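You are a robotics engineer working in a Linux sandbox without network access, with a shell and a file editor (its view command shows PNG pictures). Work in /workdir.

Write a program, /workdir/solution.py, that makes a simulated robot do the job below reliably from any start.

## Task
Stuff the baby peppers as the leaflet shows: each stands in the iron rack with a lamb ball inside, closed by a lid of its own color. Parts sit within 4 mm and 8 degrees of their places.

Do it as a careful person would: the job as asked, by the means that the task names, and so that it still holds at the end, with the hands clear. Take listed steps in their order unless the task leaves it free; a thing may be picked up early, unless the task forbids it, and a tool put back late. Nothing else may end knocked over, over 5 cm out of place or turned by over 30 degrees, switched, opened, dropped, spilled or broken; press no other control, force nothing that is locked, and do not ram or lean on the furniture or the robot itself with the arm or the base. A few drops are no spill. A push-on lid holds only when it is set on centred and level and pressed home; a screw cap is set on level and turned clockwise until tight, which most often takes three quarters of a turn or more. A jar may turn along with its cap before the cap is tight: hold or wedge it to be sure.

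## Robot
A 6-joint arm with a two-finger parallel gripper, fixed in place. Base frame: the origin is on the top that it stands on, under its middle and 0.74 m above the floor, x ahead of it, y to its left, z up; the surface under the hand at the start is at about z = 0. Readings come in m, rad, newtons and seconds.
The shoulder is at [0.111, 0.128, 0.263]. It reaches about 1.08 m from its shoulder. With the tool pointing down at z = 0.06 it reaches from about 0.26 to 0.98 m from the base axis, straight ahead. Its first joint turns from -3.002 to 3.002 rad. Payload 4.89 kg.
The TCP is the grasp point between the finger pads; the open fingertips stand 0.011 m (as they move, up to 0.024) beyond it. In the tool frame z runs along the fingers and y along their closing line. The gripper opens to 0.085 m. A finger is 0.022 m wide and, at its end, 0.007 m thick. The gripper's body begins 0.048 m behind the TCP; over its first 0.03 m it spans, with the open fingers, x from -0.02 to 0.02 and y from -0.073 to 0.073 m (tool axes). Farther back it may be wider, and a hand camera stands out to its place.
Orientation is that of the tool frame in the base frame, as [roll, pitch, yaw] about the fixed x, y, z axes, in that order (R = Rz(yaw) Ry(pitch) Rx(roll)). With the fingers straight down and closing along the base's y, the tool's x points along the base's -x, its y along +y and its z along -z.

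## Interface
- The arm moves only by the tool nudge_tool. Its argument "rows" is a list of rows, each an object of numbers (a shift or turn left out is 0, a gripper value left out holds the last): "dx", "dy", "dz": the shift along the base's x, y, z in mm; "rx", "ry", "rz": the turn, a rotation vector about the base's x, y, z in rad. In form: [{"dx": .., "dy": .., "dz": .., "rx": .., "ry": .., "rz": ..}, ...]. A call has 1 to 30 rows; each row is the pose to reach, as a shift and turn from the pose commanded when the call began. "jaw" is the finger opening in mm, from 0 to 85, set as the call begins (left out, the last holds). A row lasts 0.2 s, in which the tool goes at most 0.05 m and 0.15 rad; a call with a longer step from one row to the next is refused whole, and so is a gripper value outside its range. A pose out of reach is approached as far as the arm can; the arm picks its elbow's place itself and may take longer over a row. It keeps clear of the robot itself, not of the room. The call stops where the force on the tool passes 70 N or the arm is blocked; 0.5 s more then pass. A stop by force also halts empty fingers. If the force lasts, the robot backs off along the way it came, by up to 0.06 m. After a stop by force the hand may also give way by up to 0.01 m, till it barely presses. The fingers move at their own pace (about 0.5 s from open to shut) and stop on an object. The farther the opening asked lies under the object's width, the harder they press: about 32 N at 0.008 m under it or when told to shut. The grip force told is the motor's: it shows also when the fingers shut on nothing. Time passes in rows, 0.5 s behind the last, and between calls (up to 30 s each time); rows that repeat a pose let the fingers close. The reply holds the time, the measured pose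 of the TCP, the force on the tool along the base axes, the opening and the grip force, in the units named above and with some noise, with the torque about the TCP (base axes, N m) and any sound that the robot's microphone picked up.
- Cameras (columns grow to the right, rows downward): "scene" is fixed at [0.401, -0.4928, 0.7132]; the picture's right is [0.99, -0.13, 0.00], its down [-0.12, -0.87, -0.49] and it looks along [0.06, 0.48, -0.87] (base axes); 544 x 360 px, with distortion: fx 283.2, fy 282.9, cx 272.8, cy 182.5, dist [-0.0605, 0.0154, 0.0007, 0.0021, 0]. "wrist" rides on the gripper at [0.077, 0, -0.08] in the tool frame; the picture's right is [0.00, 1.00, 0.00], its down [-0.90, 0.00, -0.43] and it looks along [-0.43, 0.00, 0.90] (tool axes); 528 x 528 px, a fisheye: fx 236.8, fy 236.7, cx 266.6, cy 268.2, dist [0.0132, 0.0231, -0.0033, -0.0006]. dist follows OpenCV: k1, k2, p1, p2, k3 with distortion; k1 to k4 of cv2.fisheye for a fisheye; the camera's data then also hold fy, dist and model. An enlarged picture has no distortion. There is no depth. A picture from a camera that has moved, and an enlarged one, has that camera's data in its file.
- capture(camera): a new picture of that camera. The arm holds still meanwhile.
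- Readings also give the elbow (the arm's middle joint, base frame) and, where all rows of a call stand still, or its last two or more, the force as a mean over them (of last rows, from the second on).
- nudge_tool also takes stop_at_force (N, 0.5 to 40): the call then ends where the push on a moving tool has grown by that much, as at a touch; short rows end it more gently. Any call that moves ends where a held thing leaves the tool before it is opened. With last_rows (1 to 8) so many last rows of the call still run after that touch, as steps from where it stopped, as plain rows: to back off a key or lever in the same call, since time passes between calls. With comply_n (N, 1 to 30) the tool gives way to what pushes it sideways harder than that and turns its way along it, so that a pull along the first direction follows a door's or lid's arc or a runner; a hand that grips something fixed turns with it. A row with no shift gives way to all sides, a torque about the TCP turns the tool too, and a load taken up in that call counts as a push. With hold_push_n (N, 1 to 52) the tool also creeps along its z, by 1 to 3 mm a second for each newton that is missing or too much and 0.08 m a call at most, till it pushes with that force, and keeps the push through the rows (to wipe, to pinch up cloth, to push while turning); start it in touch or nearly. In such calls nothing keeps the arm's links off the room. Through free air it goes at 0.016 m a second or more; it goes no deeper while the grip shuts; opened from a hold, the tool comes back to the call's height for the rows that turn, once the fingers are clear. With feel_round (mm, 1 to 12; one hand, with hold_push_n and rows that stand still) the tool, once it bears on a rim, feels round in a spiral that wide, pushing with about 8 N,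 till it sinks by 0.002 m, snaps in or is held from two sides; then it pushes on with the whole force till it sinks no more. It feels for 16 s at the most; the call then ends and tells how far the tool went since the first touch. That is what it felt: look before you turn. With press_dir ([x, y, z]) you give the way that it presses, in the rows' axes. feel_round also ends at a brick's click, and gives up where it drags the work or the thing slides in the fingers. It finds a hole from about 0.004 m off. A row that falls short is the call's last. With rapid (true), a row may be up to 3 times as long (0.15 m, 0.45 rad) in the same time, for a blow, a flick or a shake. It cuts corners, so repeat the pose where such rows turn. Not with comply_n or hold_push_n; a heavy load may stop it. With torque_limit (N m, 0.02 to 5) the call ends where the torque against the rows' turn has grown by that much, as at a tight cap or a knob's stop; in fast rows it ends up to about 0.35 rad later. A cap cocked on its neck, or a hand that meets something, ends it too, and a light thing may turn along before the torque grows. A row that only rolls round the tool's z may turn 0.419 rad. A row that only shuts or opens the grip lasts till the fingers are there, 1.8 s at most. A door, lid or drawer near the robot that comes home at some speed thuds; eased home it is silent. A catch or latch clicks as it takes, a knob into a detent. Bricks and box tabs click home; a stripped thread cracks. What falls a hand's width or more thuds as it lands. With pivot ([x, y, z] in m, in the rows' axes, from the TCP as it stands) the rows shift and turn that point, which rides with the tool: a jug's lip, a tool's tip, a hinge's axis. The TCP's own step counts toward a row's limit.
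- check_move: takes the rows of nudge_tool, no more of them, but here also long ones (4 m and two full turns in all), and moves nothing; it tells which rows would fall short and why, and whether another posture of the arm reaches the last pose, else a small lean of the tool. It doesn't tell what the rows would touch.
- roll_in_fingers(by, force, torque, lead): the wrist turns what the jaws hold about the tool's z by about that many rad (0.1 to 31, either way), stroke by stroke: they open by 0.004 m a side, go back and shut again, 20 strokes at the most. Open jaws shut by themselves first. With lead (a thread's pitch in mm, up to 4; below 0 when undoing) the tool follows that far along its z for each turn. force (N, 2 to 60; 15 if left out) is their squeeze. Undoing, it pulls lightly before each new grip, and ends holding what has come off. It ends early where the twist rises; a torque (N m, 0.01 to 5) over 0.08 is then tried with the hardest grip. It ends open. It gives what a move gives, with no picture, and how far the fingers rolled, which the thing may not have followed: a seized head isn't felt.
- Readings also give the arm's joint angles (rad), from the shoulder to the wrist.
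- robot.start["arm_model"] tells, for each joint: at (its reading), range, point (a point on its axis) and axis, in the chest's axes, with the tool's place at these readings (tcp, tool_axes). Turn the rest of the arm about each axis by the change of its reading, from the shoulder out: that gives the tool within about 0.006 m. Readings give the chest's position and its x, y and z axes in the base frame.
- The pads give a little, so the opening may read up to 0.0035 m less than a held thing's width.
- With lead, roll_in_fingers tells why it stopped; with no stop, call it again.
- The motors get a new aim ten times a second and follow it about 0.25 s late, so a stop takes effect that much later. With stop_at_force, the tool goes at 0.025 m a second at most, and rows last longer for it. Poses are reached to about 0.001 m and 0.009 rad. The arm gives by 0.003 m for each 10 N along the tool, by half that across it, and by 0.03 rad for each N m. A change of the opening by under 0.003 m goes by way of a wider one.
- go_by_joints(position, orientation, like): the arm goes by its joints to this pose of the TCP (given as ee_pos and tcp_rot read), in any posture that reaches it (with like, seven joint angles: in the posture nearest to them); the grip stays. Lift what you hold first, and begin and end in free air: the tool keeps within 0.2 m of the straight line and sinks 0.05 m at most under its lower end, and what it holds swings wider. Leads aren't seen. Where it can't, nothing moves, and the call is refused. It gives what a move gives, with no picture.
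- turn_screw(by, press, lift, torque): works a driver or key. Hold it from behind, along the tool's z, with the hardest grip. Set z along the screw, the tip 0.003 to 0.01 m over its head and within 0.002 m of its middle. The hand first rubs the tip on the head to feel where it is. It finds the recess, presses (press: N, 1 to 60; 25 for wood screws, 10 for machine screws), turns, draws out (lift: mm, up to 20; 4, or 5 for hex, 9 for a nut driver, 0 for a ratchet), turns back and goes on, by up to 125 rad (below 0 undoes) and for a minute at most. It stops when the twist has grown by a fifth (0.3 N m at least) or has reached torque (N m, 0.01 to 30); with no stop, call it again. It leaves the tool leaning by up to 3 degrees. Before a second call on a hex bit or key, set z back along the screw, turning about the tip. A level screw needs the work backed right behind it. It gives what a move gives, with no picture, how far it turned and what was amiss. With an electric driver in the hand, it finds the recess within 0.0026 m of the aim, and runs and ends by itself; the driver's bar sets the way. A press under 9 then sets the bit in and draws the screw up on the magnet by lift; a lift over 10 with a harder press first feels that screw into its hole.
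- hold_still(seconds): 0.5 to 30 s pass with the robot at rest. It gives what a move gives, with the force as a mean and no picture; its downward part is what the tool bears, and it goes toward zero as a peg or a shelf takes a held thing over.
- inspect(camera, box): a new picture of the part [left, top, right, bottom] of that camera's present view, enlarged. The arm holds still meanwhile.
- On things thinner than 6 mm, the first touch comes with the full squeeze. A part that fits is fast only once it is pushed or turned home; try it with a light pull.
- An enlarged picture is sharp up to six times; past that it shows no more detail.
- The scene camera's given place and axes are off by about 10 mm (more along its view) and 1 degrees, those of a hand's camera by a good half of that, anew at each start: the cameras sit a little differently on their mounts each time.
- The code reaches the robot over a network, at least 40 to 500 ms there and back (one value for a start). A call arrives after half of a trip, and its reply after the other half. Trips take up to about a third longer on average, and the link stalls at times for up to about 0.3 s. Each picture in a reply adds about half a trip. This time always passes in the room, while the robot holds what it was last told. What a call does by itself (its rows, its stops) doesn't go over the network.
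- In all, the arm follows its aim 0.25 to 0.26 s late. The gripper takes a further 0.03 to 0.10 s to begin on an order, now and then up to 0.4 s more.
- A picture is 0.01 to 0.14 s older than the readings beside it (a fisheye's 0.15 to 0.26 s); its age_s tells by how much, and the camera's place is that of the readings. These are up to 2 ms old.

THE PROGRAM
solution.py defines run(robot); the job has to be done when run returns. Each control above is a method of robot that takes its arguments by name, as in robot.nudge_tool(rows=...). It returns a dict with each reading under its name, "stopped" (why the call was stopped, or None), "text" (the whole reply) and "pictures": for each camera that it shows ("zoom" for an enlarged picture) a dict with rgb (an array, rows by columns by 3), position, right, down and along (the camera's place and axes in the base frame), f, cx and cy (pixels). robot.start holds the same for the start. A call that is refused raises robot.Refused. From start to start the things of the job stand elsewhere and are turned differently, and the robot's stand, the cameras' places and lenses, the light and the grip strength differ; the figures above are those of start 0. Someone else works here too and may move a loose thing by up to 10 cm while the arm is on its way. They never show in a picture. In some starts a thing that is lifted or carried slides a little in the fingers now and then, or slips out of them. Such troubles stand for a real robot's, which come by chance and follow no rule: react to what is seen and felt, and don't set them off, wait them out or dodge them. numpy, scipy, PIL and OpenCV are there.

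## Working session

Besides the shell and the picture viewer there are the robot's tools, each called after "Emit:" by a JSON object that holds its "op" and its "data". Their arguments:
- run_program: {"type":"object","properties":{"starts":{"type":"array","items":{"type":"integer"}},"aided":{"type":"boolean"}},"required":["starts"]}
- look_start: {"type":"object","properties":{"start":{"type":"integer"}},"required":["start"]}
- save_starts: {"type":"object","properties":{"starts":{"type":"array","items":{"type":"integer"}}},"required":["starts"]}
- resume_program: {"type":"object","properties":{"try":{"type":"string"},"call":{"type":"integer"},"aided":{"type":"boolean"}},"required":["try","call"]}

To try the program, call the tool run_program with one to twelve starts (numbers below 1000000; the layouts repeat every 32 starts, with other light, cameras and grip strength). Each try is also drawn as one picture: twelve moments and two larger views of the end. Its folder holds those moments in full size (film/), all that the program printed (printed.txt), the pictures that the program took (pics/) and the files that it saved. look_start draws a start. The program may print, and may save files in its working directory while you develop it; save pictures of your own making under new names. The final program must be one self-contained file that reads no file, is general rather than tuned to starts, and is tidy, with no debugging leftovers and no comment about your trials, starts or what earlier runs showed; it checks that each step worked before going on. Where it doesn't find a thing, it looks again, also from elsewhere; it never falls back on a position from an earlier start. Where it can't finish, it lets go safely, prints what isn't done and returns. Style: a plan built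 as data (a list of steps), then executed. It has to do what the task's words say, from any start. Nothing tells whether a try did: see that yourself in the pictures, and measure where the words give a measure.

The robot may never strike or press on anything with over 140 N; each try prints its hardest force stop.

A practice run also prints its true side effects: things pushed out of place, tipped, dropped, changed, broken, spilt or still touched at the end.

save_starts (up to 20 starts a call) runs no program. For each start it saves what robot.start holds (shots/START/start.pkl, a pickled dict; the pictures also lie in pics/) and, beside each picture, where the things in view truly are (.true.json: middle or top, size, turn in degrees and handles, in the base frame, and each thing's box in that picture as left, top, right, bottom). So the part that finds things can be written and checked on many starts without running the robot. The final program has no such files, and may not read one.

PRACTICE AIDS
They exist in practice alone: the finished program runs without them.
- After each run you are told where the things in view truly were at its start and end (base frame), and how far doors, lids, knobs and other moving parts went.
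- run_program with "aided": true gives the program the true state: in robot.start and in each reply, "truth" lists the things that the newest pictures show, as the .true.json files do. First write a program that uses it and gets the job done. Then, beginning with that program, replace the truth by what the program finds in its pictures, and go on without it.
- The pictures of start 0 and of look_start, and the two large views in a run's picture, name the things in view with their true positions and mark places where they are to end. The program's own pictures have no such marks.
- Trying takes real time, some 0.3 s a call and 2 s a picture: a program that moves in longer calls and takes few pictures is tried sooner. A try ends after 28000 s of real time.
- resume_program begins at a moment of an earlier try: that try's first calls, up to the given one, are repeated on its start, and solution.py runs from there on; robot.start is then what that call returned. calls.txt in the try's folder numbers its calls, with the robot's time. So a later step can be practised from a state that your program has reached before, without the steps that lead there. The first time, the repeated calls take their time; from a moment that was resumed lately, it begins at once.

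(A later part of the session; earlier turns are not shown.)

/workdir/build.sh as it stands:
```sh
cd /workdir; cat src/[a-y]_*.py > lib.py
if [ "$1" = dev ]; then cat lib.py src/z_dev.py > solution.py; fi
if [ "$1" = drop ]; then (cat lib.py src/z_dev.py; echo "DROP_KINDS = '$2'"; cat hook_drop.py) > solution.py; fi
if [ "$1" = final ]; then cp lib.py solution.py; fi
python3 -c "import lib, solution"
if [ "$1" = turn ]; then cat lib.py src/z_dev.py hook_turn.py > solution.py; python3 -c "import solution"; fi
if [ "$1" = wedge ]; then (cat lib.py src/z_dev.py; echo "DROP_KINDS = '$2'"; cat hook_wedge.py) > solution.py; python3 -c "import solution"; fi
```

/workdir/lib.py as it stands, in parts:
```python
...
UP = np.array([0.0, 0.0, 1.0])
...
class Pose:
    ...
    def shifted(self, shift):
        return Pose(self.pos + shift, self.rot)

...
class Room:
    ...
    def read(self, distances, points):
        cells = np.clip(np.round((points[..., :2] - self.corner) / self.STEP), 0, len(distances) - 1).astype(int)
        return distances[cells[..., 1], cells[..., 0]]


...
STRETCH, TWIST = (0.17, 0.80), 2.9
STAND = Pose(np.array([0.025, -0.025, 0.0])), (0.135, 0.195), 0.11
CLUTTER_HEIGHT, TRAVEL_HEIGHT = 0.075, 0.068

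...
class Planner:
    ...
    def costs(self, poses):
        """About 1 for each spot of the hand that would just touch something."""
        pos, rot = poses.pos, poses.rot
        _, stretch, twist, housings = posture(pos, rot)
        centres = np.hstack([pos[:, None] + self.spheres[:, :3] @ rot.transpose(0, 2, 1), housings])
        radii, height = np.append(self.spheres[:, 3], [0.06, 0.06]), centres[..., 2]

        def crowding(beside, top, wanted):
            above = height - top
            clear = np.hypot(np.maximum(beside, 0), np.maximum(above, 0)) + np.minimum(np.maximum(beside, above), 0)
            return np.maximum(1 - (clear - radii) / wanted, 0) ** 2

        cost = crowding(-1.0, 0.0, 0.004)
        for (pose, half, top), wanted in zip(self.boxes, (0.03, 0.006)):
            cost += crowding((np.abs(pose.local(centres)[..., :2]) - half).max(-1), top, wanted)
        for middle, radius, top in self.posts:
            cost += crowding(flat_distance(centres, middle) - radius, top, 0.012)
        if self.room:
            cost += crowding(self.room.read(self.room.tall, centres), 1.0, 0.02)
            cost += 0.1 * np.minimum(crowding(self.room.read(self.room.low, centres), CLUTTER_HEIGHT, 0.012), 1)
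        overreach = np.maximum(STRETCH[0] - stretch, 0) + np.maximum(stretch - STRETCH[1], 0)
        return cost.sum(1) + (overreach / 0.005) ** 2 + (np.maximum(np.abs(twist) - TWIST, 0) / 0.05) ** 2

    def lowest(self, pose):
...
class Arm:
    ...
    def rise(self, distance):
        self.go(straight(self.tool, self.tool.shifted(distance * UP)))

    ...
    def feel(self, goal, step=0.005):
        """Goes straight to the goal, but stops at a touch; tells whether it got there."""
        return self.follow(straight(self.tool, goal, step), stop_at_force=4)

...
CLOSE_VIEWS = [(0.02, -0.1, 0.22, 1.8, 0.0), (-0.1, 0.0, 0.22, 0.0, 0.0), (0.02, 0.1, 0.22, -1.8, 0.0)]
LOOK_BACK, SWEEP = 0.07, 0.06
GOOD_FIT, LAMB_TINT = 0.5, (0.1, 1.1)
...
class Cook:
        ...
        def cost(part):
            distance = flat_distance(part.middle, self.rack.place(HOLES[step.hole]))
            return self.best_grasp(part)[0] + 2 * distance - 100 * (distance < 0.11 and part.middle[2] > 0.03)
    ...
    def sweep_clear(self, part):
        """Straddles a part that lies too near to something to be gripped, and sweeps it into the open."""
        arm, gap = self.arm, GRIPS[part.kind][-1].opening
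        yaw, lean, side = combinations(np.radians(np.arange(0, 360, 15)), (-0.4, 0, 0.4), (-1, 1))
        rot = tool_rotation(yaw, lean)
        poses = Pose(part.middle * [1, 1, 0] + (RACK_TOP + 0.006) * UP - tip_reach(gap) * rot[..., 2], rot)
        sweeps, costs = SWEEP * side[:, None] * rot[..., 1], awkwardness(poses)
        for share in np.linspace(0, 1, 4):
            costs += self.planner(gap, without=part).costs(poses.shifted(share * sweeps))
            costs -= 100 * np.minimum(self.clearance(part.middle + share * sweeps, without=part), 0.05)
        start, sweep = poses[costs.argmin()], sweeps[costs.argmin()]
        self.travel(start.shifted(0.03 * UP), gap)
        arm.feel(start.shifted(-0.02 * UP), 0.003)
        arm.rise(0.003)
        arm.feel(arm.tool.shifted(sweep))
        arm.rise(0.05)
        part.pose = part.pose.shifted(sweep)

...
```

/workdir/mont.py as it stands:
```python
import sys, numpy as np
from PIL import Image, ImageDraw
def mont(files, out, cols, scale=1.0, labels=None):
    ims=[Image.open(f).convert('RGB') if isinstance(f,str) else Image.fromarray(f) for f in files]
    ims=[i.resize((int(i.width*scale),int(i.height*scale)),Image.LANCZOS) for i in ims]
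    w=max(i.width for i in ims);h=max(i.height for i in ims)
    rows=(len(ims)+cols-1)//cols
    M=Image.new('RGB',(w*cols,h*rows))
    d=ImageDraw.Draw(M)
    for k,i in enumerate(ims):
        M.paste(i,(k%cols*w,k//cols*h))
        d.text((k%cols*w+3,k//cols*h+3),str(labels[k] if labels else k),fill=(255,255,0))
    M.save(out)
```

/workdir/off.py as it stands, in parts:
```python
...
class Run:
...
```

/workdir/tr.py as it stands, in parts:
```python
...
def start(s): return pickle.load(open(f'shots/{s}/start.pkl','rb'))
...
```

```bash
cd /workdir && ls runs/021*/ runs/021*/* | head -40; cat wsum.sh; cat hook_wedge.py; cat src/z_dev.py
```

```text
runs/021_start0/calls.txt
runs/021_start0/film.png
runs/021_start0/log.pkl
runs/021_start0/printed.txt
runs/021_start0/solution.py
runs/021_start11/calls.txt
runs/021_start11/film.png
runs/021_start11/log.pkl
runs/021_start11/printed.txt
runs/021_start11/solution.py
runs/021_start18/calls.txt
runs/021_start18/film.png
runs/021_start18/log.pkl
runs/021_start18/printed.txt
runs/021_start18/solution.py
runs/021_start27/calls.txt
runs/021_start27/film.png
runs/021_start27/log.pkl
runs/021_start27/printed.txt
runs/021_start27/solution.py
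runs/021_start30/calls.txt
runs/021_start30/film.png
runs/021_start30/log.pkl
runs/021_start30/printed.txt
runs/021_start30/solution.py
runs/021_start6/calls.txt
runs/021_start6/film.png
runs/021_start6/log.pkl
runs/021_start6/printed.txt
runs/021_start6/solution.py

runs/021_start0/:
calls.txt
film
film.png
log.pkl
pics
printed.txt
solution.py

for d in "$@"; do echo "== $d drops $(grep -c DROP $d/printed.txt)"; grep -v '^$' $d/printed.txt | grep -vE "^--|^   \[|^   grasp|^TRUE|^DROP|dropped by hook|'heard': 'thud'\}" | cut -c1-150 | uniq -c | head -${N:-14}; done
import random
_pd = Cook.put_down
DROPPED = []
def _put_down(self, step):
    if DROPPED.count(step) < 1 and step.kind in DROP_KINDS:
        DROPPED.append(step)
        rnd = random.Random(int(self.arm.tool.pos[0] * 1e5))
        arm = self.arm
        for _ in range(200):
            out = rnd.uniform(0.005, 0.04)
            if rnd.random() < 0.5: p = [rnd.choice((-1, 1)) * (RACK_HALF[0] + out), rnd.uniform(-0.1, 0.1), 0]
            else: p = [rnd.uniform(-0.15, 0.15), rnd.choice((-1, 1)) * (RACK_HALF[1] + out), 0]
            spot = self.rack.place(np.array(p)) + 0.11 * UP
            rot = tool_rotation(rnd.uniform(-3.1, 3.1), rnd.choice((-1, 1)) * rnd.uniform(0.4, 0.85))
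            goal = Pose(spot - rot @ self.held.middle, rot)
            if self.planner(0.06).costs(Pose(goal.pos[None], goal.rot[None]))[0] < 0.05 and self.clearance(spot[None])[0] > -0.005: break
        else: return _pd(self, step)
        self.travel(goal)
        arm.set_jaws(self.grip.width + 0.012)
        arm.set_jaws(self.grip.width - 0.01 if step.kind != 'lid' else 0)
        print(f'DROP {step} at', np.round(self.in_hand().middle, 3))
        raise Trouble('dropped by hook')
    return _pd(self, step)
Cook.put_down = _put_down
_se = Cook.search
def _search(self, lost):
    try: _se(self, lost)
    finally:
        T = [t for t in G['spy'].truth or [] if lost.colour in t['name'] and ('lid' in t['name']) == (lost.kind == 'lid')]
        print('TRUE', [(np.round(t['centre'], 3).tolist(), t.get('tilt')) for t in sorted(T, key=lambda t: np.linalg.norm(t['centre'] - lost.middle))[:1]])
Cook.search = _search
_sw = Cook.sweep_clear
def _sweep(self, part):
    a = part.middle; _sw(self, part); print('SWEEP', G['spy'].n, part, np.round(a, 3), 'tilt', round(np.degrees(part.pose.tilt)), '->', np.round(part.middle, 3), 'tool', np.round(self.arm.tool.pos, 3))
Cook.sweep_clear = _sweep


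# ---- dev only
import pickle, traceback, time, sys
T0 = time.time(); LOG = []; PICS = {}; G = {}
SKIP = ('t','ee_pos','tcp_rot','force','finger_gap','grip_force','stopped','text','torque','joint angles','elbow','chest position','chest axes','pictures','truth',"joints allow a turn about the tool's z of",'taken','hardest press of base, trunk or arm so far','stops so far')
class Spy:
    def __init__(s, robot):
        s.r = robot; s.start = robot.start; s.Refused = robot.Refused; s.truth = robot.start.get('truth'); s.n = 0; s.t = 0; s.fmax = 0
    def __getattr__(s, name):
        def call(**kw):
            r = getattr(s.r, name)(**kw); s.n += 1
            if r.get('truth') and r.get('pictures'): s.truth = r['truth']
            for p in (r.get('pictures') or {}).values():
                p['call'] = s.n
                PICS[s.n] = dict({k: v for k, v in p.items() if k != 'rgb'}, truth=s.truth, jpg=cv2.imencode('.jpg', p['rgb'][..., ::-1], [cv2.IMWRITE_JPEG_QUALITY, 97, cv2.IMWRITE_JPEG_SAMPLING_FACTOR, cv2.IMWRITE_JPEG_SAMPLING_FACTOR_444])[1])
            s.t = r.get('t', s.t)
            if r.get('force'): s.fmax = max(s.fmax, np.linalg.norm(r['force']))
            if r.get('stopped') and ('stop_at_force' not in kw or 'left' in r['stopped']): print('   !! call', s.n, 't', s.t, r['stopped'][:60], r.get('ee_pos'), r.get('finger_gap'))
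            extra = {k: v for k, v in r.items() if k not in SKIP and 'mean' not in k and 'times; it has' not in k and not k.startswith('stopped in row')}
            if extra: print('   ?? call', s.n, str(extra)[:300])
            return r
        return call
def pk(x):
    if isinstance(x, View): return ('View', x.lens.get('call'), pk(x.given.inverse() @ x.camera), pk(x.tool), x.gap, x.wood)
    if isinstance(x, Part): return ('Part', x.kind, x.colour, pk(x.pose), x.score)
    if isinstance(x, Pose): return ('Pose', x.pos, x.rot)
    if isinstance(x, Room): return ('Room', x.corner, x.tall.astype(np.float16), x.low.astype(np.float16))
    if isinstance(x, (list, tuple)): return [pk(y) for y in x]
    return x
def versus(found):
    T = G['spy'].truth or []
    c = found.pose.place({'pepper': 0.026, 'lid': 0.02, 'ball': 0}[found.kind] * UP)
    same = [t for t in T if found.colour in t['name'] and ('lid' in t['name']) == (found.kind == 'lid') and np.linalg.norm(t['centre'] - c) < 0.03]
    if not same: return ''
    t = min(same, key=lambda t: np.linalg.norm(t['centre'] - c))
    return f"| err {np.round(1000*(c-t['centre']),1)} yaw {np.degrees(wrap(found.pose.yaw-np.radians(t['yaw']),QUARTER)):.0f} true tilt {t.get('tilt')}"
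def watch(name):
    f = globals()[name]
    def g(*a, **kw):
        caller = sys._getframe(1).f_code.co_name
        top = not G.get('busy'); G['busy'] = True
        args = pk(a) if top else None
        try: r = f(*a, **kw)
        finally: G['busy'] = not top
        if top:
            LOG.append(dict(f=name, caller=caller, args=args, result=pk(r), call=G['spy'].n))
            if isinstance(r, Part): text = f'{r} {r.score:.2f} at {np.round(r.middle,3)} moved {np.round(1000*(r.pose.pos-a[0].pose.pos),1)} tilt {np.degrees(r.pose.tilt):.0f} {versus(r)}'
            elif isinstance(r, list): text = str(len(r)) + ' ' + ', '.join(f'{p} {p.score:.2f}' + (f' {np.round(p.middle,2)}' if name != 'find_parts' else '') for p in r[-4:])
            elif isinstance(r, tuple): text = f'{r[-1]:.4f}' + (f' moved {np.round(1000*(r[0].place(HOLES)-a[1].place(HOLES))[a[2][0]],1)}' if name == 'refine_rack' else '')
            else: text = f'{r:.2f}'
            print(f'   [{G["spy"].n}] {caller}/{name} {text}')
        return r
    globals()[name] = g
for _n in ('best_fit', 'fit', 'find_pose', 'find_strays', 'find_parts', 'tint_inside', 'find_again', 'refine_rack', 'calibrate'): watch(_n)
_bg = Cook.best_grasp
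def _best_grasp(self, part):
    r = _bg(self, part)
    if sys._getframe(1).f_code.co_name == 'pick_up': print(f'   grasp cost {r[0]:.2f} tilt {180-np.degrees(r[2].tilt):.0f} width {r[1].width}')
    return r
Cook.best_grasp = _best_grasp
_co = Cook.carry_out
def _carry_out(self, step):
    if self.is_due(step): print('--', step)
    return _co(self, step)
Cook.carry_out = _carry_out
#HOOK
_run = run
def run(robot):
    G['spy'] = spy = Spy(robot)
    try:
        _run(spy)
    except Exception:
        print('CRASH', traceback.format_exc()[-900:])
    print('calls', spy.n, 't', spy.t, 'real', round(time.time() - T0), 'cpu', round(time.process_time()), 'fmax', round(spy.fmax, 1))
    pickle.dump((LOG, PICS), open('log.pkl', 'wb'))
    print('\n' * 2500)
```

```bash
cd /workdir && grep -v '^$' runs/021_start0/printed.txt | grep -nE "\[25[0-9]\]|\[26[0-9]\]|call 2[56]" -A1 | cut -c1-260 | head -30; sed -n '255,264p' runs/021_start0/calls.txt | cut -c1-400; ls runs/021_start0/film | head -20; cat off.py | head -40
```

```text
74:   [255] look_at_seat/best_fit yellow pepper 0.84 at [ 0.59  -0.197  0.035] moved [ 0.6 -0.7 -0.4] tilt 1 | err [ 1.1  0.3 -0.4] yaw 1 true tilt 0
75--- red pepper at hole 3
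--
77:   [257] look_again/find_again red pepper 0.86 at [ 0.614 -0.131  0.027] moved [-0.   0.1 -0. ] tilt 76 | err [ 0.2 -0.8 -0.6] yaw -0 true tilt 76
78:   ?? call 259 {'the forearm leant on something, up to 78 N': ''}
79:   [262] look_again/find_again red pepper 0.85 at [ 0.614 -0.13   0.027] moved [-0.2  0.2  0. ] tilt 76 | err [-0.  -0.6 -0.6] yaw -0 true tilt 76
80-SWEEP 267 red pepper [ 0.614 -0.13   0.027] tilt 76 -> [ 0.584 -0.078  0.027] tool [ 0.583 -0.078  0.084]
255 588.6 s inspect
256 593.6 s nudge_tool
257 593.9 s inspect
258 595.4 s nudge_tool
259 598.9 s nudge_tool
260 599.8 s nudge_tool
261 601.3 s nudge_tool
262 601.5 s inspect
263 606.4 s nudge_tool
264 610.5 s nudge_tool
00_0s.png
01_54s.png
02_115s.png
03_184s.png
04_293s.png
05_459s.png
06_708s.png
07_881s.png
08_1095s.png
09_1350s.png
10_1665s.png
11_2044s.png
from lib import *
import lib,glob,pickle,time
from mont import mont
np.set_printoptions(precision=1,suppress=True,linewidth=190)
class Run:
    def __init__(s,d):
        s.name=d.split('/')[1]; s.log,s.pics=pickle.load(open(d.rstrip('/')+'/log.pkl','rb'))
    def pic(s,n):
        p=dict(s.pics[n]); p['rgb']=cv2.imdecode(p['jpg'],1)[...,::-1].copy(); return p
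    def un(s,x):
        if isinstance(x,tuple):
            if x[0]=='View': return View(s.pic(x[1]),s.un(x[2]),s.un(x[3]),x[4],x[5])
            if x[0]=='Part': return Part(x[1],x[2],s.un(x[3]),x[4])
            if x[0]=='Pose': return Pose(x[1],x[2])
            if x[0]=='Room':
                r=Room.__new__(Room); r.corner,r.tall,r.low=x[1],x[2].astype(float),x[3].astype(float); return r
        if isinstance(x,list): return [s.un(y) for y in x]
        return x
def calls(pattern,f,caller=None,test=None):
    for d in sorted(glob.glob(pattern)):
        try: r=Run(d)
        except FileNotFoundError: continue
        for e in r.log:
            if e['f']==f and caller in (None,e['caller']) and (test is None or test(e)):
                yield dict(run=r.name,call=e['call'],caller=e['caller'],args=r.un(e['args']),result=r.un(e['result']),truth=r.pics.get(e['call'],{}).get('truth') or [])
def centre(p): return p.pose.place({'pepper':0.026,'lid':0.02,'ball':0}[p.kind]*UP)
def match(p,T,r=0.012):
    same=[t for t in T if p.colour in t['name'] and ('lid' in t['name'])==(p.kind=='lid') and np.linalg.norm(t['centre']-centre(p))<r]
    return min(same,key=lambda t:np.linalg.norm(t['centre']-centre(p))) if same else None
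def err(p,t): return np.append(1000*(centre(p)-t['centre']),np.degrees(wrap(p.pose.yaw-np.radians(t['yaw']),QUARTER)))
def draw(p,v,others=(),size=320):
    im=cv2.resize(v.lens['rgb'],(size,size),interpolation=cv2.INTER_AREA); k=size/528
    pts,n,o,f=measure(p,v,0.0015,others)
    for q,ff in zip(v.pixels(pts),f): cv2.circle(im,(int(q[0]*k+.5),int(q[1]*k+.5)),1,(0,255,255) if ff else (255,0,255),-1)
    return im
```

View /workdir/runs/021_start0/film.png

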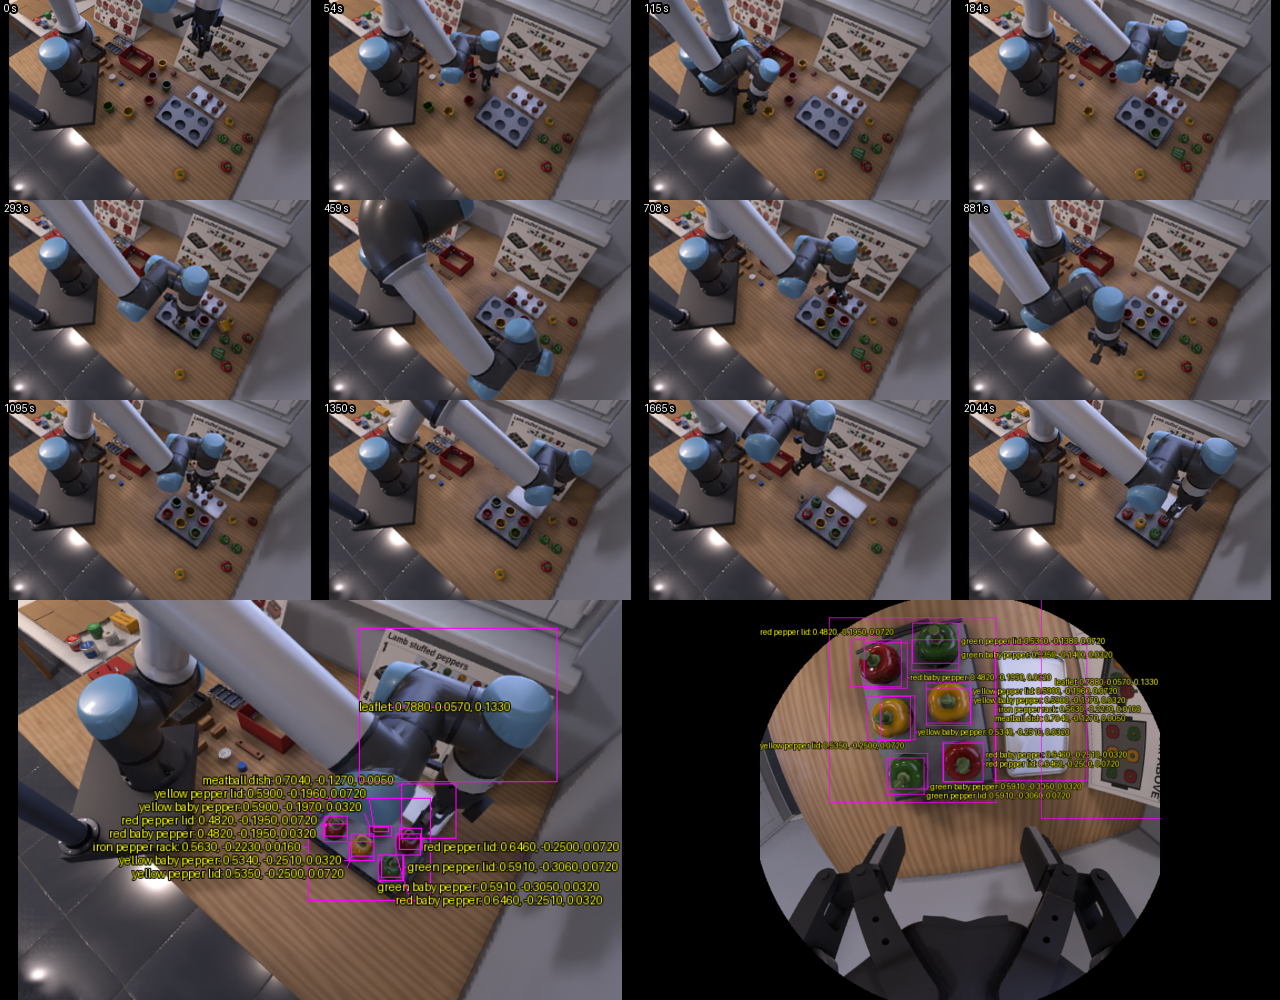

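```bash
cd /workdir && rm -rf src_old3 && cp -r src src_old3 && python3 - <<'E'
import re
p='src/f_motion.py'; s=open(p).read()
s=s.replace("CLUTTER_HEIGHT, TRAVEL_HEIGHT = 0.075, 0.068","CLUTTER_HEIGHT, TRAVEL_HEIGHT, HOUSING_HEIGHT = 0.075, 0.068, 0.17")
old="""        overreach = np.maximum(STRETCH[0] - stretch, 0) + np.maximum(stretch - STRETCH[1], 0)
        return cost.sum(1) + (overreach / 0.005) ** 2 + (np.maximum(np.abs(twist) - TWIST, 0) / 0.05) ** 2
"""
new="""        beyond_limits = [(STRETCH[0] - stretch) / 0.005, (stretch - STRETCH[1]) / 0.005, (np.abs(twist) - TWIST) / 0.05,
                         (HOUSING_HEIGHT - housings[..., 2].min(1)) / 0.01]
        return cost.sum(1) + np.sum(np.maximum(beyond_limits, 0) ** 2, 0)
"""
assert old in s; s=s.replace(old,new); open(p,'w').write(s)
p='src/g_job.py'; s=open(p).read()
old="""        arm.feel(start.shifted(-0.02 * UP), 0.003)
        arm.rise(0.003)
        arm.feel(arm.tool.shifted(sweep))
        arm.rise(0.05)
"""
new="""        for _ in range(SWEEP_STAGES):
            if not arm.feel(arm.tool.shifted((start.pos[2] - 0.02 - arm.tool.pos[2]) * UP), 0.003):
                arm.rise(0.003)
            if not arm.feel(arm.tool.shifted(sweep / SWEEP_STAGES)):
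                break
        arm.rise(0.06)
"""
assert old in s; s=s.replace(old,new)
s=s.replace("LOOK_BACK, SWEEP = 0.07, 0.06","LOOK_BACK, SWEEP, SWEEP_STAGES = 0.07, 0.06, 8")
s=s.replace('''"""Straddles a part that lies too near to something to be gripped, and sweeps it into the open."""''','''"""Straddles a part that lies too near to something to be gripped, and sweeps it into the open.

        The fingers feel their way down again and again, as they may begin on top of the rack.
        """''')
open(p,'w').write(s)
E
sh build.sh wedge "pepper ball lid"; awk 'length>120' lib.py; timeout 500 python3 t22.py 2>&1 | tail -8
```

```text
clear -20 row 9 19 sphere 20 at [ -17.9 -330.3  382.8] from [ -25.9 -207.9  156.9] to [  22.5 -196.7   79.4] yaws [-104.  -48.]
clear -18 row 16 33 sphere 20 at [-200.5 -319.3  404.9] from [  -7.3 -214.2  156.9] to [  56.5 -205.    93.7] yaws [-109.   -2.]
clear -15 row 7 20 sphere 19 at [-305.    70.7  431.5] from [-203.5   65.   196.3] to [-219.2  123.5  156.9] yaws [ 44. 113.]
clear -28 row 14 26 sphere 20 at [  -5.6 -330.2  418.6] from [ -30.4 -172.2  156.9] to [  27.1 -164.6   80.1] yaws [-100.    6.]
clear -15 row 13 33 sphere 20 at [ -44.  -318.7  387.5] from [ -27.9 -157.8  140. ] to [  15.  -131.4   69.1] yaws [-105.   46.]
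clear -30 row 14 46 sphere 20 at [  67.  -333.5  367.5] from [ 224.2 -152.7  140. ] to [ 237.7 -168.9   75.1] yaws [-132.   96.]
clear -14 row 13 38 sphere 20 at [ -98.6 -317.1  361.4] from [ -28.6 -153.9  140. ] to [ -23.6 -152.7   94.3] yaws [-105.   93.]
1176 routes 57 s; long steps 0 through tall [(0, 16), (-10, 12), (-20, 7), (-40, 1)] ends in tall 2 twist>3.05 0 wrap 0 len 17.92942176870748
```

Emit:
{"op": "run_program", "data": {"starts": [0,30,3,14,21,25], "aided": true}}

```text
start 0: the program ran to its end; ended at 2105 s after 981 calls; force stops 0; side effects: none; picture: runs/022_start0/film.png
truly, at the start (base frame, m): iron pepper rack middle [0.562, -0.223, 0.016], turned -45.0 degrees; red baby pepper middle [0.403, -0.106, 0.026], turned -45.0 degrees; lamb ball middle [0.643, -0.095, 0.02], turned 130.0 degrees; red pepper lid middle [0.844, -0.351, 0.02], turned 142.0 degrees; yellow baby pepper middle [0.503, 0.124, 0.026], turned 30.0 degrees; lamb ball middle [0.684, -0.144, 0.02], turned -180.0 degrees; yellow pepper lid middle [0.497, -0.46, 0.02], turned -163.0 degrees; green baby pepper middle [0.201, -0.117, 0.026], turned -67.0 degrees; lamb ball middle [0.726, -0.193, 0.02], turned -130.0 degrees; green pepper lid middle [0.774, -0.39, 0.02], turned -46.0 degrees; green baby pepper middle [0.503, -0.027, 0.026], turned -139.0 degrees; lamb ball middle [0.561, 0.065, 0.016], turned -43.0 degrees; green pepper lid middle [0.725, -0.336, 0.02], turned -46.0 degrees; yellow baby pepper middle [0.299, -0.158, 0.026], turned -31.0 degrees; lamb ball middle [0.724, -0.11, 0.02], turned -30.0 degrees; yellow pepper lid middle [0.786, -0.259, 0.02], turned -22.0 degrees
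truly, at the end (base frame, m): iron pepper rack middle [0.562, -0.223, 0.016], turned -45.0 degrees; red baby pepper middle [0.48, -0.194, 0.032], turned -45.0 degrees; red pepper lid middle [0.645, -0.249, 0.072], turned -135.0 degrees; yellow baby pepper middle [0.534, -0.25, 0.032], turned -45.0 degrees; yellow pepper lid middle [0.534, -0.249, 0.072], turned -136.0 degrees; green baby pepper middle [0.533, -0.14, 0.032], turned 44.0 degrees; green pepper lid middle [0.589, -0.305, 0.072], turned -136.0 degrees; green baby pepper middle [0.59, -0.306, 0.032], turned -45.0 degrees; green pepper lid middle [0.534, -0.139, 0.072], turned -137.0 degrees; yellow baby pepper middle [0.588, -0.197, 0.032], turned 46.0 degrees; yellow pepper lid middle [0.59, -0.197, 0.072], turned -45.0 degrees; red baby pepper middle [0.645, -0.249, 0.032], turned -45.0 degrees; red pepper lid middle [0.479, -0.194, 0.072], turned -44.0 degrees; meatball dish middle [0.704, -0.127, 0.005], turned -50.0 degrees; leaflet middle [0.788, 0.057, 0.133], turned -43.0 degrees

start 30: the program ran to its end; ended at 2222 s after 1083 calls; force stops 0; side effects: none; picture: runs/022_start30/film.png
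truly, at the start (base frame, m): iron pepper rack middle [0.562, -0.213, 0.016], turned -45.0 degrees; red baby pepper middle [0.422, -0.084, 0.026], turned 124.0 degrees; lamb ball middle [0.619, -0.076, 0.02], turned 135.0 degrees; red pepper lid middle [0.92, -0.236, 0.02], turned 86.0 degrees; yellow baby pepper middle [0.506, 0.102, 0.026], turned -2.0 degrees; lamb ball middle [0.664, -0.121, 0.02], turned -175.0 degrees; yellow pepper lid middle [0.565, -0.407, 0.02], turned -16.0 degrees; green baby pepper middle [0.251, -0.109, 0.026], turned -136.0 degrees; lamb ball middle [0.709, -0.166, 0.02], turned -125.0 degrees; green pepper lid middle [0.846, -0.329, 0.02], turned 119.0 degrees; green baby pepper middle [0.574, 0.024, 0.026], turned -52.0 degrees; lamb ball middle [0.655, -0.039, 0.02], turned -75.0 degrees; green pepper lid middle [0.661, -0.368, 0.02], turned -56.0 degrees; yellow baby pepper middle [0.336, -0.139, 0.026], turned 12.0 degrees; lamb ball middle [0.701, -0.084, 0.02], turned -25.0 degrees; yellow pepper lid middle [0.777, -0.265, 0.02], turned -42.0 degrees
truly, at the end (base frame, m): iron pepper rack middle [0.562, -0.213, 0.016], turned -45.0 degrees; red baby pepper middle [0.48, -0.185, 0.032], turned -45.0 degrees; red pepper lid middle [0.646, -0.24, 0.072], turned 45.0 degrees; yellow baby pepper middle [0.537, -0.24, 0.032], turned -44.0 degrees; yellow pepper lid middle [0.537, -0.24, 0.072], turned 46.0 degrees; green baby pepper middle [0.534, -0.129, 0.032], turned -135.0 degrees; green pepper lid middle [0.588, -0.295, 0.072], turned 135.0 degrees; green baby pepper middle [0.588, -0.295, 0.032], turned 45.0 degrees; green pepper lid middle [0.535, -0.129, 0.072], turned -134.0 degrees; yellow baby pepper middle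 [0.591, -0.184, 0.032], turned -47.0 degrees; yellow pepper lid middle [0.591, -0.184, 0.072], turned 134.0 degrees; red baby pepper middle [0.645, -0.24, 0.032], turned -135.0 degrees; red pepper lid middle [0.48, -0.184, 0.072], turned -45.0 degrees; meatball dish middle [0.682, -0.103, 0.005], turned -45.0 degrees; leaflet middle [0.806, 0.05, 0.133], turned -50.0 degrees

start 3: the program ran to its end; ended at 2027 s after 800 calls; force stops 0; side effects: none; picture: runs/022_start3/film.png
truly, at the start (base frame, m): iron pepper rack middle [0.562, -0.223, 0.016], turned -45.0 degrees; red baby pepper middle [0.412, -0.097, 0.026], turned 145.0 degrees; lamb ball middle [0.576, -0.029, 0.016], turned 68.0 degrees; red pepper lid middle [0.843, -0.335, 0.02], turned 123.0 degrees; yellow baby pepper middle [0.585, 0.111, 0.026], turned -151.0 degrees; lamb ball middle [0.669, -0.138, 0.02], turned -178.0 degrees; yellow pepper lid middle [0.392, -0.425, 0.02], turned 79.0 degrees; green baby pepper middle [0.249, -0.091, 0.026], turned -73.0 degrees; lamb ball middle [0.712, -0.185, 0.02], turned -128.0 degrees; green pepper lid middle [0.778, -0.393, 0.02], turned -119.0 degrees; green baby pepper middle [0.478, -0.029, 0.026], turned -153.0 degrees; lamb ball middle [0.528, 0.042, 0.016], turned -156.0 degrees; green pepper lid middle [0.709, -0.354, 0.02], turned -64.0 degrees; yellow baby pepper middle [0.354, -0.221, 0.026], turned 24.0 degrees; lamb ball middle [0.686, -0.067, 0.02], turned 29.0 degrees; yellow pepper lid middle [0.825, -0.234, 0.02], turned -38.0 degrees
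truly, at the end (base frame, m): iron pepper rack middle [0.548, -0.213, 0.016], turned -45.0 degrees; red baby pepper middle [0.629, -0.242, 0.032], turned -48.0 degrees; lamb ball middle [0.575, -0.295, 0.03], turned 9.0 degrees; red pepper lid middle [0.48, -0.331, 0.02], turned -44.0 degrees; yellow baby pepper middle [0.573, -0.185, 0.036], turned 38.0 degrees; yellow pepper lid middle [0.523, -0.244, 0.072], turned -135.0 degrees; green baby pepper middle [0.524, -0.131, 0.032], turned -35.0 degrees; lamb ball middle [0.465, -0.185, 0.032], turned 124.0 degrees; green pepper lid middle [0.778, -0.393, 0.02], turned -119.0 degrees; green baby pepper middle [0.575, -0.295, 0.032], turned -45.0 degrees; lamb ball middle [0.629, -0.242, 0.03], turned 142.0 degrees; green pepper lid middle [0.523, -0.13, 0.072], turned 145.0 degrees; yellow baby pepper middle [0.522, -0.242, 0.032], turned -138.0 degrees; yellow pepper lid middle [0.563, -0.17, 0.071], turned 46.0 degrees; red baby pepper middle [0.465, -0.185, 0.036], turned 124.0 degrees; red pepper lid middle [0.362, -0.07, 0.02], turned 50.0 degrees

start 14: the program ran to its end; ended at 1773 s after 864 calls; force stops 0; side effects: none; picture: runs/022_start14/film.png
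truly, at the start (base frame, m): iron pepper rack middle [0.329, 0.668, 0.016], turned 45.0 degrees; red baby pepper middle [0.191, 0.543, 0.026], turned 162.0 degrees; lamb ball middle [0.182, 0.725, 0.02], turned -135.0 degrees; red pepper lid middle [0.422, 0.949, 0.02], turned -117.0 degrees; yellow baby pepper middle [0.011, 0.661, 0.026], turned -129.0 degrees; lamb ball middle [0.227, 0.77, 0.02], turned -85.0 degrees; yellow pepper lid middle [0.575, 0.677, 0.02], turned -85.0 degrees; green baby pepper middle [0.209, 0.367, 0.026], turned 96.0 degrees; lamb ball middle [0.272, 0.815, 0.02], turned -35.0 degrees; green pepper lid middle [0.514, 0.898, 0.02], turned -5.0 degrees; green baby pepper middle [0.059, 0.583, 0.026], turned 82.0 degrees; lamb ball middle [0.081, 0.704, 0.016], turned 117.0 degrees; green pepper lid middle [0.446, 0.829, 0.02], turned 18.0 degrees; yellow baby pepper middle [0.326, 0.416, 0.026], turned 91.0 degrees; lamb ball middle [0.19, 0.807, 0.02], turned 65.0 degrees; yellow pepper lid middle [0.346, 0.871, 0.02], turned -166.0 degrees
truly, at the end (base frame, m): iron pepper rack middle [0.327, 0.667, 0.016], turned 45.0 degrees; red baby pepper middle [0.356, 0.75, 0.032], turned -46.0 degrees; red pepper lid middle [0.358, 0.75, 0.072], turned -46.0 degrees; yellow baby pepper middle [0.355, 0.641, 0.032], turned 45.0 degrees; yellow pepper lid middle [0.355, 0.641, 0.072], turned -44.0 degrees; green baby pepper middle [0.409, 0.695, 0.032], turned -134.0 degrees; green pepper lid middle [0.411, 0.695, 0.072], turned -45.0 degrees; green baby pepper middle [0.244, 0.64, 0.032], turned -135.0 degrees; green pepper lid middle [0.244, 0.641, 0.072], turned 132.0 degrees; yellow baby pepper middle [0.3, 0.695, 0.032], turned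 -44.0 degrees; yellow pepper lid middle [0.3, 0.696, 0.072], turned 135.0 degrees; red baby pepper middle [0.3, 0.584, 0.032], turned -45.0 degrees; red pepper lid middle [0.299, 0.582, 0.072], turned 136.0 degrees; meatball dish middle [0.209, 0.788, 0.005], turned 45.0 degrees; leaflet middle [0.064, 0.921, 0.133], turned 46.0 degrees

start 21: the program ran to its end; ended at 2462 s after 1138 calls; force stops 0; side effects: none; picture: runs/022_start21/film.png
truly, at the start (base frame, m): iron pepper rack middle [0.605, -0.319, 0.016], turned -42.0 degrees; red baby pepper middle [0.505, -0.128, 0.026], turned 139.0 degrees; lamb ball middle [0.679, -0.161, 0.02], turned 134.0 degrees; red pepper lid middle [0.947, -0.373, 0.02], turned 137.0 degrees; yellow baby pepper middle [0.565, 0.032, 0.026], turned 110.0 degrees; lamb ball middle [0.723, -0.206, 0.02], turned -176.0 degrees; yellow pepper lid middle [0.711, -0.494, 0.02], turned 170.0 degrees; green baby pepper middle [0.378, -0.3, 0.026], turned -9.0 degrees; lamb ball middle [0.768, -0.252, 0.02], turned -126.0 degrees; green pepper lid middle [0.861, -0.458, 0.02], turned -44.0 degrees; green baby pepper middle [0.622, -0.059, 0.026], turned 107.0 degrees; lamb ball middle [0.716, -0.124, 0.02], turned -76.0 degrees; green pepper lid middle [0.796, -0.409, 0.02], turned -45.0 degrees; yellow baby pepper middle [0.403, -0.194, 0.026], turned -97.0 degrees; lamb ball middle [0.766, -0.156, 0.02], turned -147.0 degrees; yellow pepper lid middle [0.829, -0.33, 0.02], turned -71.0 degrees
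truly, at the end (base frame, m): iron pepper rack middle [0.605, -0.32, 0.016], turned -42.0 degrees; red baby pepper middle [0.521, -0.295, 0.032], turned 138.0 degrees; red pepper lid middle [0.689, -0.344, 0.072], turned -132.0 degrees; yellow baby pepper middle [0.578, -0.35, 0.032], turned 48.0 degrees; yellow pepper lid middle [0.578, -0.35, 0.072], turned 137.0 degrees; green baby pepper middle [0.637, -0.401, 0.032], turned 138.0 degrees; green pepper lid middle [0.636, -0.401, 0.072], turned 47.0 degrees; green baby pepper middle [0.574, -0.239, 0.032], turned 48.0 degrees; green pepper lid middle [0.574, -0.239, 0.072], turned 138.0 degrees; yellow baby pepper middle [0.632, -0.291, 0.032], turned -132.0 degrees; yellow pepper lid middle [0.632, -0.291, 0.072], turned 137.0 degrees; red baby pepper middle [0.689, -0.344, 0.032], turned -41.0 degrees; red pepper lid middle [0.521, -0.295, 0.072], turned 48.0 degrees; meatball dish middle [0.735, -0.195, 0.005], turned -48.0 degrees; leaflet middle [0.878, -0.021, 0.133], turned -39.0 degrees

start 25: the program ran to its end; ended at 3145 s after 1330 calls; force stops 0; side effects: none; picture: runs/022_start25/film.png
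truly, at the start (base frame, m): iron pepper rack middle [0.605, 0.24, 0.016], turned 0.0 degrees; red baby pepper middle [0.403, 0.229, 0.026], turned 117.0 degrees; lamb ball middle [0.532, 0.378, 0.02], turned -176.0 degrees; red pepper lid middle [0.898, 0.383, 0.02], turned -156.0 degrees; yellow baby pepper middle [0.333, 0.381, 0.026], turned -156.0 degrees; lamb ball middle [0.596, 0.381, 0.02], turned -126.0 degrees; yellow pepper lid middle [0.746, 0.049, 0.02], turned 35.0 degrees; green baby pepper middle [0.334, 0.048, 0.026], turned -174.0 degrees; lamb ball middle [0.66, 0.385, 0.02], turned -76.0 degrees; green pepper lid middle [0.875, 0.26, 0.02], turned -79.0 degrees; green baby pepper middle [0.42, 0.329, 0.026], turned 163.0 degrees; lamb ball middle [0.529, 0.429, 0.02], turned -26.0 degrees; green pepper lid middle [0.801, 0.247, 0.02], turned 104.0 degrees; yellow baby pepper middle [0.461, 0.066, 0.026], turned -54.0 degrees; lamb ball middle [0.593, 0.433, 0.02], turned 24.0 degrees; yellow pepper lid middle [0.791, 0.338, 0.02], turned 123.0 degrees
truly, at the end (base frame, m): iron pepper rack middle [0.605, 0.24, 0.016], turned 0.0 degrees; red baby pepper middle [0.683, 0.279, 0.032], turned -180.0 degrees; red pepper lid middle [0.683, 0.279, 0.072], turned 89.0 degrees; yellow baby pepper middle [0.605, 0.278, 0.032], turned -179.0 degrees; yellow pepper lid middle [0.607, 0.2, 0.072], turned 91.0 degrees; green baby pepper middle [0.683, 0.201, 0.032], turned 180.0 degrees; green pepper lid middle [0.875, 0.26, 0.02], turned -79.0 degrees; green baby pepper middle [0.606, 0.018, 0.022], turned -142.0 degrees; green pepper lid middle [0.684, 0.2, 0.072], turned 1.0 degrees; yellow baby pepper middle [0.607, 0.2, 0.032], turned -90.0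 degrees; lamb ball middle [0.593, 0.433, 0.02], turned 24.0 degrees; yellow pepper lid middle [0.606, 0.277, 0.072], turned -180.0 degrees; red baby pepper middle [0.527, 0.2, 0.032], turned 90.0 degrees; red pepper lid middle [0.527, 0.199, 0.072], turned 1.0 degrees; meatball dish middle [0.595, 0.407, 0.005], turned 4.0 degrees; leaflet middle [0.569, 0.591, 0.133], turned 1.0 degrees
```

```bash
cd /workdir; N=40 sh wsum.sh runs/022_start3 runs/022_start25; for d in runs/022_*; do grep -H "leant\|rammed\|struck" $d/printed.txt | cut -c1-200; done
```

```text
== runs/022_start3 drops 17
      1 red pepper at hole 4: it has turned in the fingers
      1 green lid at hole 6: it has turned in the fingers
      1 red lid at hole 4: it has turned in the fingers
      8 red lid at hole 4: its place is not where it was
      1    !! call 797 t 2017.5 stopped in row 22: the held thing left the tool; the command [0.4537, -0.3708, 0.1255] 0.0
      1 Cannot go on: the move was stopped: stopped in row 22: the held thing left the tool; the commanded pose is now the measured one
      1 Not done: red lid at hole 4, green lid at hole 1
      1 calls 800 t 2026.5 real 1925 cpu 81 fmax 14.4
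== runs/022_start25 drops 15
      1 red pepper at hole 3: it is not where it was
      1 Not done: green pepper at hole 1, lamb ball at hole 1, green lid at hole 1
      1 calls 1330 t 3144.8 real 3054 cpu 152 fmax 3.5
```

View /workdir/runs/022_start3/film.png

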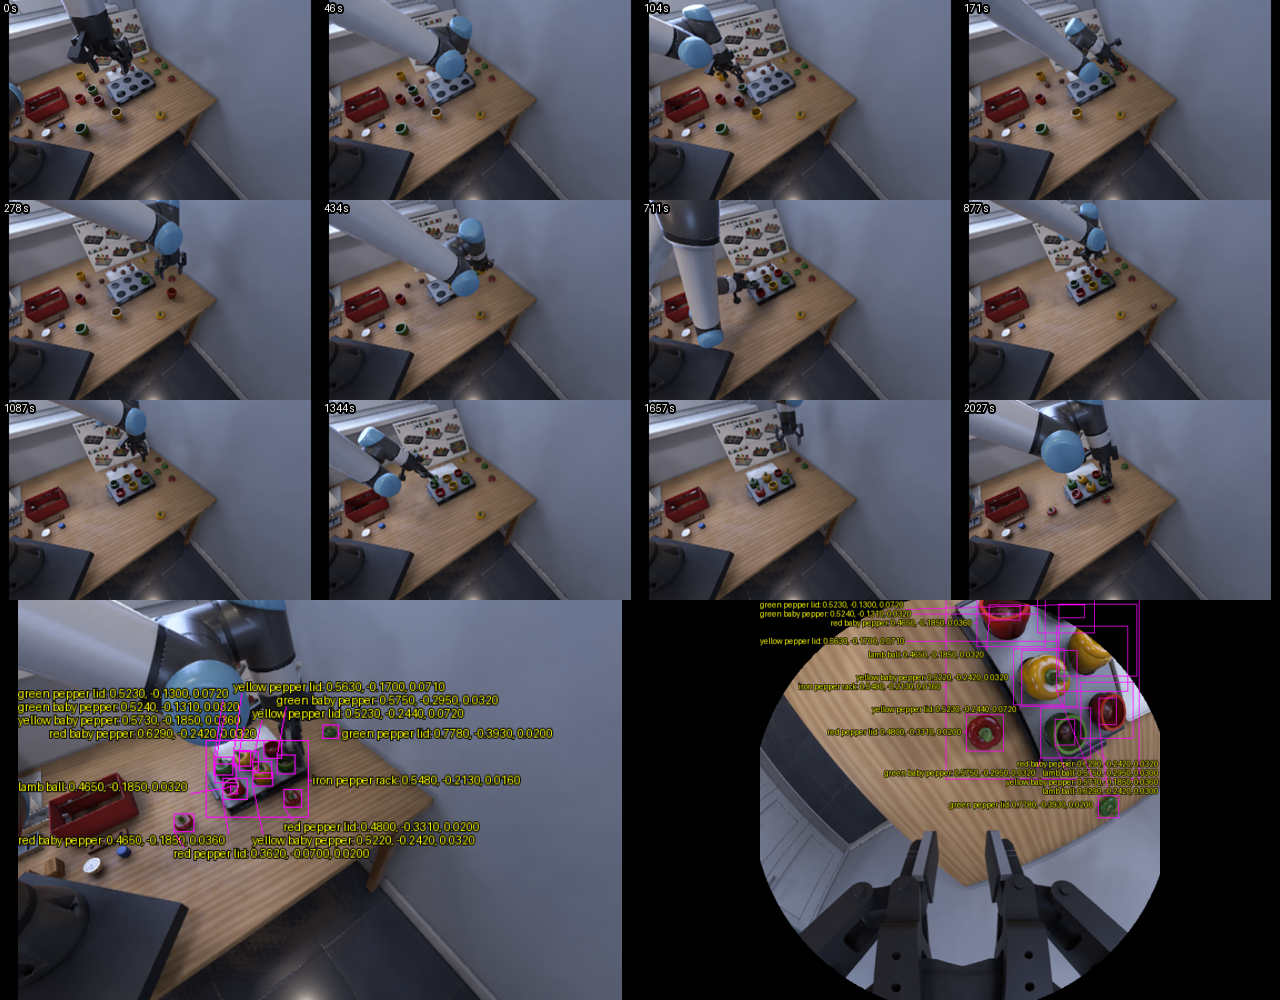

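```bash
cd /workdir && cat > t23.py <<'E'
import sys
from off import *
r=Run(sys.argv[1]); last={}
for n in sorted(r.pics):
    for t in r.pics[n]['truth'] or []:
        if 'rack' in t['name']:
            c=np.array(t['centre'])
            if 'c' not in last or np.linalg.norm(c-last['c'])>0.0015: print(n,last.get('n'),1000*c,t['yaw']); last['c']=c
            last['n']=n
E
python3 t23.py runs/022_start3/; grep -v '^$' runs/022_start3/printed.txt | awk '/-- red lid at hole 3/{f=1} f' | cut -c1-170 | head -50
```

```text
1 None [ 562. -223.   16.] -45.0
709 704 [ 548. -213.   16.] -45.0
-- red lid at hole 3
   grasp cost 0.00 tilt 0 width 0.01
   [570] look_again/find_again red lid 0.90 at [ 0.662 -0.453  0.01 ] moved [ 2.4 -1.   0. ] tilt 0 
DROP red lid at hole 3 at [ 0.575 -0.077  0.109]
red lid at hole 3: dropped by hook
   [582] search/find_strays 3 red lid 0.91 [ 0.56 -0.06  0.01], red lid 0.38 [0.37 0.11 0.  ], red lid 0.30 [0.43 0.11 0.06]
   [588] search/find_pose red lid 0.71 at [ 0.563 -0.065  0.01 ] moved [ 1.9 -1.1 -2.4] tilt 0 
TRUE [([0.843, -0.335, 0.02], 0)]
   grasp cost 0.02 tilt 5 width 0.01
   [590] look_again/find_again red lid 0.65 at [ 0.564 -0.065  0.01 ] moved [0.7 0.3 0. ] tilt 0 
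   [594] look_from_above/fit red lid 0.95 at [ 0.477 -0.196  0.08 ] moved [-0.1  0.4  0.1] tilt 0 
   [594] misses_place/best_fit red pepper 0.76 at [ 0.478 -0.195  0.035] moved [ 0.2  0.3 -0. ] tilt 0 
   [603] look_at_seat/best_fit red lid 0.77 at [ 0.479 -0.195  0.062] moved [0.1 0.1 0.2] tilt 1 
-- yellow lid at hole 5
   grasp cost 0.00 tilt 0 width 0.01
   [605] look_again/find_again yellow lid 0.92 at [ 0.825 -0.234  0.01 ] moved [ 0.2  1.8 -0. ] tilt 0 | err [ 0.2 -0.1  0. ] yaw -2 true tilt 0
   ?? call 611 {'heard': 'thud'}
DROP yellow lid at hole 5 at [ 0.702 -0.322  0.111]
yellow lid at hole 5: dropped by hook
   [618] search/find_strays 1 yellow lid 0.85 [ 0.7  -0.32  0.  ]
   [624] search/find_pose yellow lid 0.86 at [ 0.703 -0.32   0.01 ] moved [-0.1  0.8  5.7] tilt 0 | err [ 0.1 -0.2 -0.3] yaw -1 true tilt 0
TRUE [([0.703, -0.32, 0.02], 0)]
   grasp cost 0.00 tilt 0 width 0.01
   [626] look_again/find_again yellow lid 0.92 at [ 0.703 -0.32   0.01 ] moved [ 0.1 -0.1  0. ] tilt 0 | err [ 0.3 -0.3 -0.3] yaw -1 true tilt 0
   [631] look_from_above/fit yellow lid 0.87 at [ 0.588 -0.196  0.083] moved [-0.  -0.3  0.2] tilt 0 | err [ 1.  -0.8  0.6] yaw 0 true tilt 0
   [631] misses_place/best_fit yellow pepper 0.69 at [ 0.589 -0.196  0.034] moved [-0.1  0.7 -0. ] tilt 1 | err [ 1.4 -0.2 -0.6] yaw 0 true tilt 0
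   [640] look_at_seat/best_fit yellow lid 0.81 at [ 0.59  -0.196  0.061] moved [ 0.5  0.2 -0.5] tilt 1 | err [ 0.1 -0.  -0.5] yaw -0 true tilt 0
-- yellow lid at hole 2
   grasp cost 0.09 tilt 20 width 0.01
   [642] look_again/find_again yellow lid 0.92 at [ 0.392 -0.424  0.01 ] moved [-1.1 -2.5 -0. ] tilt 0 | err [-0.1  0.6  0. ] yaw 0 true tilt 0
DROP yellow lid at hole 2 at [ 0.704 -0.294  0.11 ]
yellow lid at hole 2: dropped by hook
   [657] search/find_strays 1 yellow lid 0.75 [ 0.7 -0.3  0. ]
   [663] search/find_pose yellow lid 0.77 at [ 0.704 -0.295  0.01 ] moved [-0.5  0.9  5.6] tilt 0 | err [ 0.1 -0.4 -0.4] yaw -1 true tilt 0
TRUE [([0.704, -0.295, 0.02], 0)]
   grasp cost 0.06 tilt 15 width 0.01
   [665] look_again/find_again yellow lid 0.69 at [ 0.705 -0.296  0.01 ] moved [ 0.5 -0.8 -0. ] tilt 0 | err [ 0.6 -1.1 -0.4] yaw 1 true tilt 0
   [672] look_from_above/fit yellow lid 0.82 at [ 0.535 -0.25   0.08 ] moved [ 0.3 -0.4  0.2] tilt 0 | err [-0.1  0.   0. ] yaw -0 true tilt 6
   [672] misses_place/best_fit yellow pepper 0.73 at [ 0.534 -0.252  0.035] moved [-0.6 -0.2 -0. ] tilt 1 | err [ 0.1 -0.9 -0. ] yaw -1 true tilt 0
   [681] look_at_seat/best_fit yellow lid 0.80 at [ 0.534 -0.252  0.062] moved [ 0.1 -0.4  0.1] tilt 1 | err [ 0.2 -0.5  0.1] yaw -0 true tilt 0
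-- red lid at hole 4
   grasp cost 0.02 tilt 10 width 0.01
   [683] look_again/find_again red lid 0.89 at [ 0.843 -0.335  0.01 ] moved [0.4 2.4 0. ] tilt 0 | err [ 0.4 -0.4 -0. ] yaw -2 true tilt 0
   ?? call 688 {'heard': 'thud'}
DROP red lid at hole 4 at [ 0.446 -0.115  0.11 ]
red lid at hole 4: dropped by hook
   [696] search/find_strays 2 red lid 0.85 [ 0.44 -0.13  0.01], red lid 0.42 [0.38 0.1  0.02]
   [702] search/find_pose red lid 0.64 at [ 0.442 -0.134  0.01 ] moved [  6.5  -3.4 -16.2] tilt 0 | err [-0.3 -0.2  0.1] yaw -1 true tilt 0
TRUE [([0.442, -0.134, 0.02], 0)]
   grasp cost 1.07 tilt 25 width 0.01
```

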